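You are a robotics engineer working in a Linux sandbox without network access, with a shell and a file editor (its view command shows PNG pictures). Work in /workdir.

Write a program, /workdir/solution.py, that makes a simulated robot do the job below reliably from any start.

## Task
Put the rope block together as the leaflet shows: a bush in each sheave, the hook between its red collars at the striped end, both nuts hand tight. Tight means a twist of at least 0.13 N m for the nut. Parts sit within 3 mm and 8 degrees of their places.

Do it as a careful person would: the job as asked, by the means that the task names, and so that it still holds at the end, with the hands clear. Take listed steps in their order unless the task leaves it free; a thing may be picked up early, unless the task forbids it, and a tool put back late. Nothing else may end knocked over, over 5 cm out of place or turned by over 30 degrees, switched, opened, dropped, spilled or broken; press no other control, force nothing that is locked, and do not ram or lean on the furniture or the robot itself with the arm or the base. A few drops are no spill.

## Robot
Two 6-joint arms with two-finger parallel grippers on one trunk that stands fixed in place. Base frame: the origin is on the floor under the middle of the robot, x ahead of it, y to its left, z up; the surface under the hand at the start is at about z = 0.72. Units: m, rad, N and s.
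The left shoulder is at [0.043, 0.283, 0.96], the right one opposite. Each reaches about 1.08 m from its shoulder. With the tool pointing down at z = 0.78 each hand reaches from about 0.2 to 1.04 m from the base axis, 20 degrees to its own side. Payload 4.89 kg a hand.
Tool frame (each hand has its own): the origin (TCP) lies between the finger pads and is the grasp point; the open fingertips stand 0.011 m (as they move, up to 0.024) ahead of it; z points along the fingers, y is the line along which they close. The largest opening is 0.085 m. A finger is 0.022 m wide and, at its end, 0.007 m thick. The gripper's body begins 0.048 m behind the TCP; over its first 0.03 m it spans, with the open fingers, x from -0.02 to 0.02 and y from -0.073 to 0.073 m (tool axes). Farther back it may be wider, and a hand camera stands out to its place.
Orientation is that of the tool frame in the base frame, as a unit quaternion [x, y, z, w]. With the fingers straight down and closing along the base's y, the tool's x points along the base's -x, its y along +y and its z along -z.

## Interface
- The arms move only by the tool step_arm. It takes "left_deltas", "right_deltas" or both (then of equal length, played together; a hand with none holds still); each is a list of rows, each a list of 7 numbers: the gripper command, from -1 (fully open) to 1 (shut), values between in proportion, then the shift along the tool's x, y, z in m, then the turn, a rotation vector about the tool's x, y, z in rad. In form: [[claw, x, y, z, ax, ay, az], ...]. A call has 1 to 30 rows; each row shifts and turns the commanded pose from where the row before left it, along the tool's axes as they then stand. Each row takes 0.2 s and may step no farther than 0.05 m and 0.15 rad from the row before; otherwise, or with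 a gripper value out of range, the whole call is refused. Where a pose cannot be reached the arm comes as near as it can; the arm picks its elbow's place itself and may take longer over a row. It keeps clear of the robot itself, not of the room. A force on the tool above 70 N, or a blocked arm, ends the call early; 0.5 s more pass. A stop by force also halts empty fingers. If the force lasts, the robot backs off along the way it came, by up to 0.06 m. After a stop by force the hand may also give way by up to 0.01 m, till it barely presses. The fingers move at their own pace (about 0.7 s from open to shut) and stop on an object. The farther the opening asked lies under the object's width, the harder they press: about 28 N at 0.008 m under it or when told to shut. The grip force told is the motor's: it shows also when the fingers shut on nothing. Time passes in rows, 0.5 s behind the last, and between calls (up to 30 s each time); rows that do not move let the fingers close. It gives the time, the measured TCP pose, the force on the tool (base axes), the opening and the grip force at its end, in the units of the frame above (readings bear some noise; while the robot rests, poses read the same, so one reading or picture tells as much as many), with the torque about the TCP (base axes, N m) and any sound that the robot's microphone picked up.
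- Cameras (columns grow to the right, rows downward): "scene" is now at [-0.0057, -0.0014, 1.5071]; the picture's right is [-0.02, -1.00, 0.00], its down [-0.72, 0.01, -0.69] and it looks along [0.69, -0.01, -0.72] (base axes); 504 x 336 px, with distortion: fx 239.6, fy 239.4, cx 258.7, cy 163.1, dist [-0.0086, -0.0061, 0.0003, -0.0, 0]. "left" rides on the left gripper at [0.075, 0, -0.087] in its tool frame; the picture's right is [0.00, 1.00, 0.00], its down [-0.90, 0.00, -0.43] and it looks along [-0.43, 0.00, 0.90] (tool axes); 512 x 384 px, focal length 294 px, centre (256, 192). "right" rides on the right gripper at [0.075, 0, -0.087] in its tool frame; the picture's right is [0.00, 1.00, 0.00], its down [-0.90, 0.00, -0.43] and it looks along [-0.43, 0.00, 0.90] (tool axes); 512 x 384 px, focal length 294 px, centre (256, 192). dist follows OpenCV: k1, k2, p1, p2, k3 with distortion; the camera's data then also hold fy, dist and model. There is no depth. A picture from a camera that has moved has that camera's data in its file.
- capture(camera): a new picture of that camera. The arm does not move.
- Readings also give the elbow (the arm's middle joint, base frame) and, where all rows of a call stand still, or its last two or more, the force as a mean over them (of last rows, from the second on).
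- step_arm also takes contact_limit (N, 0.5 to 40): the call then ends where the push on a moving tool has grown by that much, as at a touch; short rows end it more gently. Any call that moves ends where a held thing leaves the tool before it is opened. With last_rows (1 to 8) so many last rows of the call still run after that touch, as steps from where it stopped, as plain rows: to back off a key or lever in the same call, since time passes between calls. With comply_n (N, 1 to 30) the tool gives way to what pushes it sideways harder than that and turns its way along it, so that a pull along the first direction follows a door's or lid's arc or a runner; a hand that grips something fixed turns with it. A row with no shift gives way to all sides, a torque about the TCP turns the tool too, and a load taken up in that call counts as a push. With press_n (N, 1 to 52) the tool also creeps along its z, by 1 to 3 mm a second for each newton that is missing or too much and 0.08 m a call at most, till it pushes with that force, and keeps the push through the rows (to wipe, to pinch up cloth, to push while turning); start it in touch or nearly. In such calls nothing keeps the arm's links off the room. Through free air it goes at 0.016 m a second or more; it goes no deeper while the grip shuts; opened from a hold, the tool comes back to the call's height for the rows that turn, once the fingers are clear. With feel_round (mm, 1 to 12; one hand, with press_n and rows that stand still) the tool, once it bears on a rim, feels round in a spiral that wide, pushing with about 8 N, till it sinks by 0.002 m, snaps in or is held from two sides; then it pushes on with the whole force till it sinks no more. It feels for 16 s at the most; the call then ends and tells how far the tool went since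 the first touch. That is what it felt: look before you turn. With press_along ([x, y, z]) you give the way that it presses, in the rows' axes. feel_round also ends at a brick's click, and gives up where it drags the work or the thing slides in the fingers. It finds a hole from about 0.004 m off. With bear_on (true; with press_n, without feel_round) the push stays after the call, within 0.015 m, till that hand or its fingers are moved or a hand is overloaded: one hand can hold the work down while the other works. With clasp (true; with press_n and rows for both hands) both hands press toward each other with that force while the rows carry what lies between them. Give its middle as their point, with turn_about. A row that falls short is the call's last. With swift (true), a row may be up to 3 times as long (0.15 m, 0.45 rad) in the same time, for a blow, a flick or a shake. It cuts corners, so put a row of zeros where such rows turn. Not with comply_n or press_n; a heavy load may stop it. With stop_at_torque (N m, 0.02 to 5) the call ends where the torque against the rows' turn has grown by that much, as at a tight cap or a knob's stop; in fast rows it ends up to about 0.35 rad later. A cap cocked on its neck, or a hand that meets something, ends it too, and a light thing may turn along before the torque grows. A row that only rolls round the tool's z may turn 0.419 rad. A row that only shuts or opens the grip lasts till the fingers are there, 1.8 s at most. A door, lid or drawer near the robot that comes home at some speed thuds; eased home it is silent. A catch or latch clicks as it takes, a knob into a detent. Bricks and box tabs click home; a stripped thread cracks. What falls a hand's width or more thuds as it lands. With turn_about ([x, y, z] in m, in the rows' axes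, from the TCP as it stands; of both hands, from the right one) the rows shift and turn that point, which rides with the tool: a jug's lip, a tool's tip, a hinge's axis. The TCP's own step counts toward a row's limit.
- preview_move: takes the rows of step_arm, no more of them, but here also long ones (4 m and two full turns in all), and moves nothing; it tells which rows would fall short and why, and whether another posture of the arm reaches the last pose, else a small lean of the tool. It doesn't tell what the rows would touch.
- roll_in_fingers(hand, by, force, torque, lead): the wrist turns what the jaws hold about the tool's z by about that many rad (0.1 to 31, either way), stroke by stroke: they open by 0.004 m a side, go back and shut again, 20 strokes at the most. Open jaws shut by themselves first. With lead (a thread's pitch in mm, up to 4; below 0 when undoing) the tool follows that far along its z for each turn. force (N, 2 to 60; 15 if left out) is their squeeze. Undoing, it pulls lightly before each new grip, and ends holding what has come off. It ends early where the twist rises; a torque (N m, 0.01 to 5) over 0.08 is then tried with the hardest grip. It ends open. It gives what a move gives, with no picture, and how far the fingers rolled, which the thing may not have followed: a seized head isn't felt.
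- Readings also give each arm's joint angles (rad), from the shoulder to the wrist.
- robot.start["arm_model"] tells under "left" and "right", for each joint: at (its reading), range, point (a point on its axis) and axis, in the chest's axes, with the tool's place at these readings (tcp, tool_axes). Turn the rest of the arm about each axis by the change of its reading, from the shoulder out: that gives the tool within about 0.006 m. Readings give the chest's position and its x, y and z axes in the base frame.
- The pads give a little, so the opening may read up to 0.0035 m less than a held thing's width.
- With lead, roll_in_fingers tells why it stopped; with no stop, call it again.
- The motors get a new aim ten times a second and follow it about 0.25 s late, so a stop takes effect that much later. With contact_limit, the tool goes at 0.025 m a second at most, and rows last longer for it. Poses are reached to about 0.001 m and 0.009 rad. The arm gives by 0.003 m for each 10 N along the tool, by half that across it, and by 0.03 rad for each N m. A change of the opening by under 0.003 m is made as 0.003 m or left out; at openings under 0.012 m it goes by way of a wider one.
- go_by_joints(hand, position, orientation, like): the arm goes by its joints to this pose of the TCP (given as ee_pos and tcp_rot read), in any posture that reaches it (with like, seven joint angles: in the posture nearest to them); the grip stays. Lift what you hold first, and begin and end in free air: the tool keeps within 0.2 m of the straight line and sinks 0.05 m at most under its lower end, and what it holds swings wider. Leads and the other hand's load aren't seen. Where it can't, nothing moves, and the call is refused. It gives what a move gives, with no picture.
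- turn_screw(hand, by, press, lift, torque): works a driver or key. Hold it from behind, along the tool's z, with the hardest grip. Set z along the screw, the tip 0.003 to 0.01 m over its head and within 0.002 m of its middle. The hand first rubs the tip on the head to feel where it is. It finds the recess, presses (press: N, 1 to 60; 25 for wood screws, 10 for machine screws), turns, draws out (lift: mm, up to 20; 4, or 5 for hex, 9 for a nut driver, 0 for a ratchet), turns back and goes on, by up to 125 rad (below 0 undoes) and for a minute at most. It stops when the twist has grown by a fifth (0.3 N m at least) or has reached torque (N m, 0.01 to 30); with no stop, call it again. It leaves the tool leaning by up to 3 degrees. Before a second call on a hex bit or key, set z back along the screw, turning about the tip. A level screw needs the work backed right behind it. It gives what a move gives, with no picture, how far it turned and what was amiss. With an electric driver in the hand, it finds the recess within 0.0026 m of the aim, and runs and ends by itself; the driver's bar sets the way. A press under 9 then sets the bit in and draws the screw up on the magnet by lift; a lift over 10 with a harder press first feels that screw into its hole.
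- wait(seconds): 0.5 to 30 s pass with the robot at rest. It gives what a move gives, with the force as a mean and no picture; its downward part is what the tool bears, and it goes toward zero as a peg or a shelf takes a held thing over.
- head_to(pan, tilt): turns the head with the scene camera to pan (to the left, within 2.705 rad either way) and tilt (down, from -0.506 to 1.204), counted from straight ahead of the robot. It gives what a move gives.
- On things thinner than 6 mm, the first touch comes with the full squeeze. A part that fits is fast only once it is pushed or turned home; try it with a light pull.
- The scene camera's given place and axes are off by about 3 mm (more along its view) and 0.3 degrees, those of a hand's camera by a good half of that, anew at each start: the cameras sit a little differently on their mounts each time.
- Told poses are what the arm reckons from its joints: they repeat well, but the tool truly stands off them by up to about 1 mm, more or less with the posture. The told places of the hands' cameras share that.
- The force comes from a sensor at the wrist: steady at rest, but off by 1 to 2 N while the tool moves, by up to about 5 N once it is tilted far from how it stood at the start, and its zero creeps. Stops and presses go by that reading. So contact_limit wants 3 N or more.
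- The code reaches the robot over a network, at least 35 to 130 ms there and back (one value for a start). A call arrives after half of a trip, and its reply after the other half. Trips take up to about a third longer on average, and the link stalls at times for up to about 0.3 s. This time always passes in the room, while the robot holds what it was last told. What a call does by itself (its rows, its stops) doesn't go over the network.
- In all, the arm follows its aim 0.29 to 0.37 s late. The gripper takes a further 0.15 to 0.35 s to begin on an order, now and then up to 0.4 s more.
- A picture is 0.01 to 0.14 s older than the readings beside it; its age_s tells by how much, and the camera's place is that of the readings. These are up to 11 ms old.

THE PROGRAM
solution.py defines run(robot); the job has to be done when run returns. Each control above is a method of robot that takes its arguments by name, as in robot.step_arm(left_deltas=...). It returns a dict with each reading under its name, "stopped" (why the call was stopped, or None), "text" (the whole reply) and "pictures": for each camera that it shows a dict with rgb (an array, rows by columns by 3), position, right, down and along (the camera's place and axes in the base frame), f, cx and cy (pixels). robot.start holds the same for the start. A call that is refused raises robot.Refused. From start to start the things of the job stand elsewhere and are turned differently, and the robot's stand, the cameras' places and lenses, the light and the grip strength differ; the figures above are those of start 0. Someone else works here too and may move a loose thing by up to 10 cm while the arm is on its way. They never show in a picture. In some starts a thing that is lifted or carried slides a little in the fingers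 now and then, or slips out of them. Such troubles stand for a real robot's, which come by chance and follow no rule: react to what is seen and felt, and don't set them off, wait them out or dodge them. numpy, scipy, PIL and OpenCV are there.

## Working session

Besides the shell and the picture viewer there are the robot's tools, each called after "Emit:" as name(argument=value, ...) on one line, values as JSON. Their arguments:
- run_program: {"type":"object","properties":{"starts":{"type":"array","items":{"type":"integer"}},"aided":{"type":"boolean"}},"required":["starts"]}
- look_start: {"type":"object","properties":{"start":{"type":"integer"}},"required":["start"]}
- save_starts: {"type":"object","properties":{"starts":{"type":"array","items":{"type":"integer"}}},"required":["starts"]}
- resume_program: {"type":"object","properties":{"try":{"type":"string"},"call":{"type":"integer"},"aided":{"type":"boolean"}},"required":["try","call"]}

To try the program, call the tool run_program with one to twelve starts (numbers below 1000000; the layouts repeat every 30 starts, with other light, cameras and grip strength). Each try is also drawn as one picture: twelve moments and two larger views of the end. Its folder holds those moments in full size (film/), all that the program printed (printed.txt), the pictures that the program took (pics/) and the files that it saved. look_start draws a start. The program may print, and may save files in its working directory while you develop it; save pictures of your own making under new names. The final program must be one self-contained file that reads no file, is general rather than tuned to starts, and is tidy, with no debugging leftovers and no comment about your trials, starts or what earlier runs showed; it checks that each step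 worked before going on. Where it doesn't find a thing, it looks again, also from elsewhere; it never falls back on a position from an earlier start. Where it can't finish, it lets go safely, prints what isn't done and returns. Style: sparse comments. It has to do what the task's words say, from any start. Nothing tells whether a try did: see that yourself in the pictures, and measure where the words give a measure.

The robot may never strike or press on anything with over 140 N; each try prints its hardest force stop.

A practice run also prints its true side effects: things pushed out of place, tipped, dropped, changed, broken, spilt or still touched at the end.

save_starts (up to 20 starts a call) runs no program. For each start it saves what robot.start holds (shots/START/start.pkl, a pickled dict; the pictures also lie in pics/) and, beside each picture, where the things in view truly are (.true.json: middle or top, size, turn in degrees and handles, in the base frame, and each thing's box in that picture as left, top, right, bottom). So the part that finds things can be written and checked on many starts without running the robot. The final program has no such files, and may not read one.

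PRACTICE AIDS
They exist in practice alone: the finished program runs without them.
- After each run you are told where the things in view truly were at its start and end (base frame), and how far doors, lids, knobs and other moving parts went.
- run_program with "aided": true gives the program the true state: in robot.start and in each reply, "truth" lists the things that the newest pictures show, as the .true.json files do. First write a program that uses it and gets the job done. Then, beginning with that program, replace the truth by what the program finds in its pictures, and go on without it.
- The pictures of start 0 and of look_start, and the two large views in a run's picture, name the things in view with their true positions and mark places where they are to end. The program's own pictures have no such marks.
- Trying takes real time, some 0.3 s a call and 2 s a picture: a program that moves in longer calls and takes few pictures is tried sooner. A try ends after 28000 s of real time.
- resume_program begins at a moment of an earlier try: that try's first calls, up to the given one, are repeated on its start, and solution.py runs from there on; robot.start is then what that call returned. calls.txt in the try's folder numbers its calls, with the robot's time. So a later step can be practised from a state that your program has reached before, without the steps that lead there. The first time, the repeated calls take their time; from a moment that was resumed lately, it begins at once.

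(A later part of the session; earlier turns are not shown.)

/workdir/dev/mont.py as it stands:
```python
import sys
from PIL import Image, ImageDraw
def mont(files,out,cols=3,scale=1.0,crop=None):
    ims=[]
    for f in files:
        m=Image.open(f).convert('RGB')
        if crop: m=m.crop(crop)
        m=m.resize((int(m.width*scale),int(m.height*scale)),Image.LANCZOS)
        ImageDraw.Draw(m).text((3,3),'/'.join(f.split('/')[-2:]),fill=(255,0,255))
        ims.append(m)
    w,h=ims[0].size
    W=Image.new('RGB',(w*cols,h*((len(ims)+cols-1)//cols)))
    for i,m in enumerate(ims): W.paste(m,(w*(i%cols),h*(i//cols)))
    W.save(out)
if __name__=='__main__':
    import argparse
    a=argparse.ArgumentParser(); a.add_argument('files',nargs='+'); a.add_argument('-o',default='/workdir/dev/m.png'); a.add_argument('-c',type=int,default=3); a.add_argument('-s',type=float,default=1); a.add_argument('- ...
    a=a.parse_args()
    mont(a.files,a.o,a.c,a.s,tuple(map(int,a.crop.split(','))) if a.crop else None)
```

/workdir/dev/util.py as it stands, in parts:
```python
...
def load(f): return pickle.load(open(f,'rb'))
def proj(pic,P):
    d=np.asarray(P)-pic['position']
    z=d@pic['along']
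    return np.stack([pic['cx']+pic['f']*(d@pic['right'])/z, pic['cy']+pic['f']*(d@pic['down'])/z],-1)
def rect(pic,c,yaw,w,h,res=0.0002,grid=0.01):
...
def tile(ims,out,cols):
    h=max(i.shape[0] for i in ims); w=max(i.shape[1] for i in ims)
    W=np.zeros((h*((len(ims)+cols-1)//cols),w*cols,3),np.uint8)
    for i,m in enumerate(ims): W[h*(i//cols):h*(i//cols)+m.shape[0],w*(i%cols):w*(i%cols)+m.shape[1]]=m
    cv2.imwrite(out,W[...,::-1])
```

```bash
cd /workdir; cat $(ls -d runs/*_start0 | tail -1)/printed.txt
```

```text
moved 2.0 [ 0.6196 -0.3497  0.85  ] [-0.004 -0.002 -0.002] [0.5 0.6 0. ] 0.0853 None
zero 3.0 [ 0.6196 -0.3497  0.8499] [ 0.    -0.002 -0.002] [0.6 0.5 0.3] 0.0853 None
zero 4.0 [ 0.6196 -0.3497  0.8499] [ 0.    -0.002 -0.002] [0.8 0.8 0.1] 0.0853 None
zero 5.0 [ 0.6196 -0.3497  0.8499] [ 0.    -0.002 -0.002] [0.5 0.8 0.2] 0.0853 None
zero 6.0 [ 0.6196 -0.3497  0.8499] [ 0.    -0.002 -0.002] [0.4 0.7 0.2] 0.0853 None
wait 7.1 [ 0.6196 -0.3497  0.8499] [ 0.    -0.002 -0.002] [0.5 0.8 0.2] 0.0853 None
wait 8.3 [ 0.6196 -0.3497  0.8499] [ 0.    -0.002 -0.002] [0.6 0.8 0.2] 0.0853 None
wait 9.4 [ 0.6196 -0.3497  0.8499] [ 0.    -0.002 -0.002] [0.7 0.7 0.2] 0.0853 None
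x-0.2 10.4 [ 0.6196 -0.3497  0.8499] [ 0.    -0.002 -0.002] [0.5 0.9 0.2] 0.0853 None
x-0.2 11.4 [ 0.6196 -0.3497  0.8499] [ 0.    -0.002 -0.002] [0.4 0.9 0.3] 0.0853 None
x-0.2 12.4 [ 0.6196 -0.3497  0.8499] [ 0.    -0.002 -0.002] [0.5 0.8 0.2] 0.0853 None
x-0.2 13.4 [ 0.6186 -0.3497  0.8498] [ 0.    -0.002 -0.002] [0.4 0.9 0.3] 0.0853 None
x-0.2 14.5 [ 0.6186 -0.3497  0.8499] [ 0.    -0.002 -0.002] [0.3 0.9 0.3] 0.0853 None
x-0.2 15.5 [ 0.6186 -0.3497  0.8499] [ 0.    -0.002 -0.002] [0.2 0.9 0.4] 0.0853 None
x-0.2 16.5 [ 0.6186 -0.3497  0.8499] [ 0.    -0.002 -0.002] [0.3 0.8 0.4] 0.0853 None
x-0.2 17.6 [ 0.6186 -0.3497  0.8499] [ 0.    -0.002 -0.002] [0.3 1.  0.4] 0.0853 None
y+0.3 18.6 [ 0.6186 -0.3497  0.8499] [ 0.    -0.002 -0.002] [0.1 1.  0.4] 0.0853 None
y+0.3 19.6 [ 0.6186 -0.3497  0.8499] [ 0.    -0.002 -0.002] [0.3 1.1 0.4] 0.0853 None
y+0.3 20.6 [ 0.6186 -0.3497  0.8499] [ 0.    -0.002 -0.002] [0.2 0.9 0.3] 0.0853 None
y+0.3 21.6 [ 0.6188 -0.3487  0.85  ] [ 0.    -0.002 -0.002] [0.1 0.6 0.2] 0.0853 None
y+0.3 22.6 [ 0.6188 -0.3487  0.85  ] [ 0.    -0.002 -0.002] [0.2 0.6 0.3] 0.0853 None
y+0.3 23.7 [ 0.6188 -0.3487  0.85  ] [ 0.    -0.002 -0.002] [0.2 0.5 0.5] 0.0853 None
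y+0.3 24.7 [ 0.6178 -0.3477  0.8499] [ 0.    -0.002 -0.002] [ 0.6  0.2 -0.1] 0.0853 None
y+0.3 25.7 [ 0.6178 -0.3477  0.8499] [ 0.    -0.002 -0.002] [0.4 0.2 0.1] 0.0853 None
z-5 26.7 [ 0.6181 -0.3479  0.8453] [ 0.    -0.002 -0.002] [0.3 0.8 0.4] 0.0853 None
z-5 27.7 [ 0.6182 -0.3476  0.8403] [ 0.    -0.002 -0.002] [0.7 0.6 0.5] 0.0853 None
z-5 28.7 [ 0.618  -0.3476  0.8351] [ 0.    -0.002 -0.002] [0.1 0.2 0.3] 0.0853 None
z-5 29.8 [ 0.6181 -0.3475  0.8299] [ 0.    -0.002 -0.002] [0.2 0.4 0.5] 0.0853 None
z-5 30.8 [ 0.6184 -0.3478  0.8248] [ 0.    -0.002 -0.002] [0.2 0.5 0.1] 0.0853 None
z+5 31.8 [ 0.6183 -0.3477  0.83  ] [ 0.    -0.002 -0.002] [ 0.3  0.3 -0.8] 0.0853 None
z+5 32.8 [ 0.618  -0.3478  0.8352] [ 0.    -0.002 -0.002] [ 0.5  0.7 -0.2] 0.0853 None
z+5 33.8 [ 0.618  -0.3478  0.8402] [ 0.    -0.002 -0.002] [ 0.4  0.5 -0.5] 0.0853 None
z+5 34.8 [ 0.6179 -0.3476  0.8455] [ 0.    -0.002 -0.002] [0.3 0.4 0.1] 0.0853 None
z+5 35.9 [ 0.6181 -0.3476  0.8496] [ 0.    -0.002 -0.002] [ 0.9  0.6 -0.7] 0.0853 None
zero4 37.5 [ 0.6181 -0.3476  0.8496] [ 0.    -0.002 -0.002] [ 0.9  0.6 -0.8] 0.0853 None
zero4 39.1 [ 0.6181 -0.3476  0.8496] [ 0.    -0.002 -0.002] [ 1.   0.8 -1. ] 0.0853 None
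zero4 40.7 [ 0.6181 -0.3476  0.8496] [ 0.    -0.002 -0.002] [ 1.   0.6 -0.8] 0.0853 None
cl 42.5 [ 0.618  -0.3478  0.84  ] [ 0.    -0.002 -0.002] [0.5 0.2 0. ] 0.0853 None
cl 44.3 [ 0.6179 -0.3476  0.8301] [ 0.    -0.002 -0.002] [ 0.7  0.2 -0.3] 0.0853 None
cl 46.1 [ 0.6183 -0.3477  0.8199] [ 0.    -0.002 -0.002] [0.  0.1 0.6] 0.0853 None
rot 47.1 [ 0.6183 -0.3477  0.82  ] [ 0.    -0.002 -0.002] [-0.1  0.2  0.5] 0.0853 None
rot 48.2 [ 0.6183 -0.3477  0.82  ] [ 0.    -0.002  0.006] [0.  0.2 0.6] 0.0853 None
rot 49.2 [ 0.6183 -0.3477  0.82  ] [ 0.    -0.002  0.006] [0.1 0.2 0.6] 0.0853 None
claw -1 50.2 [ 0.6183 -0.3477  0.82  ] [ 0.    -0.002  0.006] [0.  0.3 0.7] 0.0853 None
claw -0.5 51.8 [ 0.6183 -0.3477  0.82  ] [ 0.    -0.002  0.006] [0.1 0.2 0.9] 0.0639 None
claw 0 53.4 [ 0.6183 -0.3477  0.82  ] [ 0.    -0.002  0.006] [0.  0.3 0.7] 0.0418 None
claw 0.3 55.0 [ 0.6183 -0.3477  0.82  ] [ 0.    -0.002  0.006] [0.  0.4 0.6] 0.0301 None
claw 0.5 56.5 [ 0.6183 -0.3477  0.82  ] [ 0.    -0.002  0.006] [0.1 0.4 0.7] 0.0211 None
claw 0.8 58.1 [ 0.6183 -0.3477  0.82  ] [ 0.    -0.002  0.006] [0.  0.2 0.9] 0.0084 None
claw 1 59.7 [ 0.6183 -0.3477  0.82  ] [ 0.    -0.002  0.006] [0.1 0.4 0.6] 0.0 None
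touch 1 65.5 [ 0.6202 -0.3497  0.744 ] [ 0.    -0.002  0.006] [-0.4  0.5  0.4] 0.0 stopped in row 14 (right hand): the force on the tool changed by as much as was asked; the commanded pose now lies on the row's line, as far along as the tool got
touch 0.5 72.5 [ 0.62   -0.3498  0.7442] [ 0.    -0.002 -0.002] [0.1 0.4 0.2] 0.0208 stopped in row 14 (right hand): the force on the tool changed by as much as was asked; the commanded pose now lies on the row's line, as far along as the tool got
touch 0.3 79.5 [ 0.6201 -0.3498  0.7438] [ 0.    -0.002 -0.002] [0.1 0.8 0.2] 0.0301 stopped in row 14 (right hand): the force on the tool changed by as much as was asked; the commanded pose now lies on the row's line, as far along as the tool got
touch -0.35 87.3 [ 0.6198 -0.3507  0.7399] [ 0.     0.006 -0.002] [0.4 0.7 0.8] 0.058 stopped in row 18 (right hand): the force on the tool changed by as much as was asked; the commanded pose now lies on the row's line, as far along as the tool got
touch -0.55 95.5 [ 0.6203 -0.3498  0.7375] [ 0.    -0.002 -0.002] [0.  0.  0.1] 0.066 stopped in row 20 (right hand): the force on the tool changed by as much as was asked; the commanded pose now lies on the row's line, as far along as the tool got
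touch -1 105.3 [ 0.6203 -0.3501  0.7315] [ 0.004  0.004 -0.006] [0.1 0.  1. ] 0.0853 stopped in row 28 (right hand): the force on the tool changed by as much as was asked; the commanded pose now lies on the row's line, as far along as the tool got
t: 105.3
left_ee_pos: [0.6576, 0.2123, 1.0405]
left_tcp_rot: [0.0, 1.0, 0.0, 0.0]
left_wrist_force: [-0.2, 0.4, 0.5]
left_torque: [-0.06, -0.03, 0.02]
left_finger_gap: 0.0853
left_grasp_force: 0.1
left_joint angles: [0.12, 0.323, 0.0, 1.456, 1.777, 1.571, 0.12]
left_elbow: [0.1929, 0.3971, 1.363]
right_ee_pos: [0.6203, -0.3501, 0.7315]
right_tcp_rot: [-0.003, 1.0, -0.002, -0.002]
right_wrist_force: [0.1, 0.0, 1.0]
right_torque: [-0.02, 0.02, 0.01]
right_finger_gap: 0.0853
right_grasp_force: 0.9
right_joint angles: [-0.113, 0.613, 0.0, 1.979, 2.588, 1.574, -0.122]
right_elbow: [0.3039, -0.4409, 1.308]
right joints allow a turn about the tool's z of: [3.142, -2.793]
chest position: [0.0, 0.0, 0.96]
chest axes: [[1.0, 0.0, 0.0], [0.0, 1.0, 0.0], [0.0, 0.0, 1.0]]
head pan, tilt: [-0.017, 0.808]
stopped in row 28 (right hand): the force on the tool changed by as much as was asked; the commanded pose now lies on the row's line, as far along as the tool got
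{'stopped': None, 'text': 'right hand would fall short: row 13 (row 13: joint 3 at its end (1 is at the shoulder); short by 0.046 m and 0.0 rad; no clear posture reaches the last pose from here; it does with the tool turned by [0.367, -0.367, 0.0] rad about the base axes)', 'right hand would fall short': 'row 13 (row 13: joint 3 at its end (1 is at the shoulder); short by 0.046 m and 0.0 rad; no clear posture reaches the last pose from here; it does with the tool turned by [0.367, -0.367, 0.0] rad about the base axes)', 'truth': [{'name': 'back cheek', 'centre': [0.713, -0.013, 0.75], 'size': [0.15, 0.066, 0.06], 'yaw': 2.0, 'tilt': 0, 'foot_top_z': [0.72, 0.78]}, {'name': 'middle plate', 'centre': [0.743, 0.209, 0.736], 'size': [0.1, 0.066, 0.004], 'yaw': -56.0, 'tilt': 0, 'foot_top_z': [0.734, 0.738]}, {'name': 'front cheek', 'centre': [0.837, 0.249, 0.736], 'size': [0.15, 0.066, 0.004], 'yaw': -56.0, 'tilt': 0, 'foot_top_z': [0.734, 0.738]}, {'name': 'sheave', 'centre': [0.628, 0.212, 0.728], 'size': [0.057, 0.057, 0.016], 'yaw': 75.0, 'tilt': 0, 'foot_top_z': [0.72, 0.736]}, {'name': 'bronze bush', 'centre': [0.606, -0.024, 0.728], 'size': [0.019, 0.019, 0.017], 'yaw': -109.0, 'tilt': 0, 'foot_top_z': [0.72, 0.737]}, {'name': 'long spacer', 'centre': [0.741, 0.083, 0.728], 'size': [0.017, 0.018, 0.017], 'yaw': -61.0, 'tilt': 0, 'foot_top_z': [0.72, 0.737]}, {'name': 'hook collar', 'centre': [0.619, -0.082, 0.726], 'size': [0.023, 0.024, 0.012], 'yaw': -101.0, 'tilt': 0, 'foot_top_z': [0.72, 0.732]}, {'name': 'sheave', 'centre': [0.617, 0.351, 0.728], 'size': [0.057, 0.057, 0.016], 'yaw': 4.0, 'tilt': 0, 'foot_top_z': [0.72, 0.736]}, {'name': 'bronze bush', 'centre': [0.691, -0.096, 0.728], 'size': [0.019, 0.019, 0.017], 'yaw': -66.0, 'tilt': 0, 'foot_top_z': [0.72, 0.737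]}, {'name': 'long spacer', 'centre': [0.617, 0.11, 0.728], 'size': [0.017, 0.018, 0.017], 'yaw': 164.0, 'tilt': 0, 'foot_top_z': [0.72, 0.737]}, {'name': 'hook collar', 'centre': [0.763, -0.096, 0.726], 'size': [0.023, 0.024, 0.012], 'yaw': -94.0, 'tilt': 0, 'foot_top_z': [0.72, 0.732]}, {'name': 'hook', 'centre': [0.86, -0.085, 0.727], 'size': [0.112, 0.061, 0.019], 'yaw': -114.0, 'tilt': 0, 'foot_top_z': [0.718, 0.736]}, {'name': 'nut', 'centre': [0.591, -0.262, 0.725], 'size': [0.017, 0.02, 0.011], 'yaw': -70.0, 'tilt': 0, 'foot_top_z': [0.72, 0.731]}, {'name': 'plate rest', 'centre': [0.79, 0.228, 0.727], 'size': [0.054, 0.17, 0.014], 'yaw': -56.0, 'tilt': 0, 'foot_top_z': [0.72, 0.734]}], 'pictures': {}}
```

```bash
cd /workdir/dev; cat > t.py <<'E'
from util import *
import json
from collections import defaultdict
np.set_printoptions(precision=2,suppress=True,linewidth=150)
D=defaultdict(list); mounts=[]
from scipy.spatial.transform import Rotation as Rot
for s in range(30):
    st=load(f'../shots/{s}/start.pkl')
    for c in ['left','right']:
        pic=st['pictures'][c]
        R=np.array(st['arm_model'][c]['tool_axes'])
        mounts.append(np.r_[R.T@(pic['position']-np.array(st[c+'_ee_pos']))*1000,pic['f'],pic['cx'],pic['cy'],'dist' in pic, R.T@pic['along']])
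        im=pic['rgb'].astype(np.float32)
        for t in json.load(open(f'../shots/{s}/pics/000_{c}.true.json'))['things']:
            if 'box' not in t: continue
            r={'sheave':.025,'bronze bush':.008,'long spacer':.0072,'hook collar':.009,'nut':.007,'middle plate':.012,'front cheek':.012,'back cheek':.014}.get(t['name'])
            if not r: continue
            a=np.linspace(0,6.28,24); z=t['foot_top_z'][1] if t['name']!='back cheek' else 0.724
            P=np.stack([t['centre'][0]+r*np.cos(a),t['centre'][1]+r*np.sin(a),0*a+z],-1)
            uv=proj(pic,P).astype(int)
            if uv.min()<25 or uv[:,0].max()>485 or uv[:,1].max()>230: continue
            col=np.median(im[uv[:,1],uv[:,0]],0)
            u,v=uv.mean(0).astype(int); bg=np.median(im[max(v-60,0):v+60,max(u-60,0):u+60].reshape(-1,3),0)
            q=np.log(col+8)-np.log(bg+8); w=np.log(bg+8)
            D[t['name']].append([q[0]-q[1],q[2]-q[1],q.mean()])
            D['table'].append([w[0]-w[1],w[2]-w[1],bg.mean()])
for k,v in D.items():
    v=np.array(v); print(k,len(v),'min',v.min(0),'med',np.median(v,0),'max',v.max(0))
m=np.array(mounts); print(m.mean(0),m.std(0),m.min(0),m.max(0),sep='\n')
E
python3 t.py; cd ../runs/006_start0; python3 ../../dev/mont.py claw-1.png claw-0.5.png claw0.3.png claw0.5.png -c 2 -s 1.2 --crop 0,180,512,384
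```

```text
back cheek 30 min [-0.59  0.34 -0.64] med [-0.48  0.42 -0.53] max [-0.34  0.5  -0.38]
table 316 min [-0.02 -0.28 88.  ] med [  0.09  -0.16 136.  ] max [  0.16  -0.04 187.33]
middle plate 16 min [-0.14  0.11  0.1 ] med [-0.1   0.16  0.13] max [-0.07  0.22  0.23]
sheave 56 min [-0.14  0.1  -0.37] med [-0.1   0.16 -0.18] max [-0.05  0.22 -0.05]
bronze bush 63 min [ 0.03 -1.45 -1.47] med [ 0.19 -0.31 -0.27] max [ 0.45 -0.09  0.03]
long spacer 48 min [-0.13 -0.17 -1.94] med [-0.05  0.07 -1.09] max [ 0.05  0.18 -0.29]
hook collar 49 min [ 0.09 -0.09 -0.94] med [ 0.69  0.03 -0.51] max [ 0.89  0.1  -0.13]
nut 48 min [-0.11 -0.02 -0.74] med [-0.07  0.13  0.04] max [0.   0.2  0.19]
front cheek 6 min [-0.58  0.31 -0.4 ] med [-0.52  0.39 -0.33] max [-0.4   0.44 -0.25]
[ 75.19  -0.11 -87.42 294.2  256.   192.     0.    -0.43  -0.     0.9 ]
[0.87 0.76 0.24 0.   0.   0.   0.   0.   0.   0.  ]
[ 73.39  -2.02 -87.99 294.2  256.   192.     0.    -0.43  -0.     0.9 ]
[ 76.82   1.6  -86.88 294.2  256.   192.     0.    -0.43   0.     0.9 ]
```

View /workdir/dev/m.png

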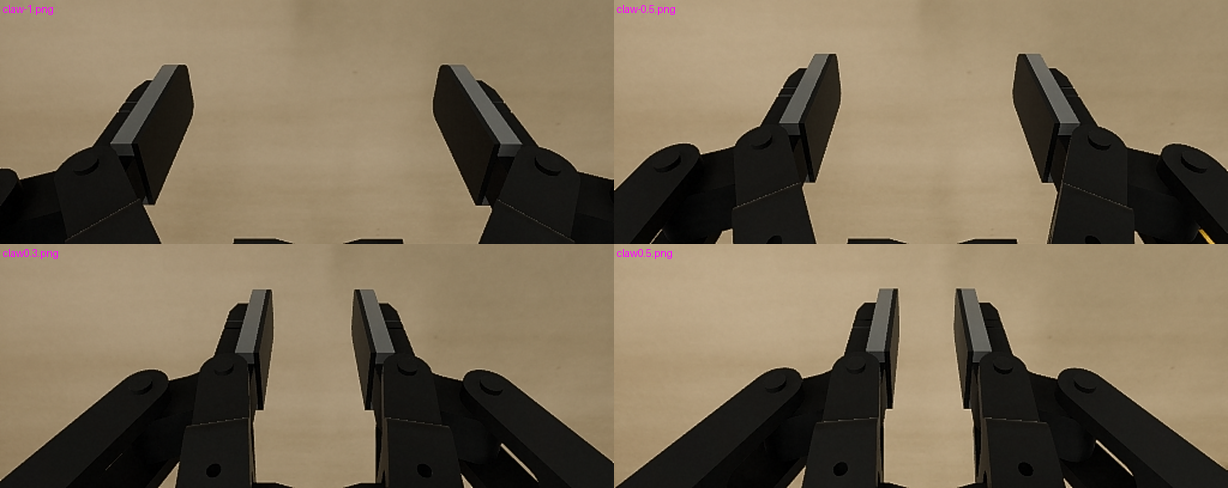

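```bash
cd /workdir/dev; cat > t.py <<'E'
from util import *
import json
ims=[]
for s,c in [(7,'right'),(8,'right'),(4,'right'),(1,'left')]:
    st=load(f'../shots/{s}/start.pkl'); pic=st['pictures'][c]
    t=[t for t in json.load(open(f'../shots/{s}/pics/000_{c}.true.json'))['things'] if t['name']=='hook'][0]
    ims.append(rect(pic,t['centre'],t['yaw'],0.13,0.07,0.0002))
tile(ims,'m.png',2)
E
python3 t.py
```

```text
(no output)
```

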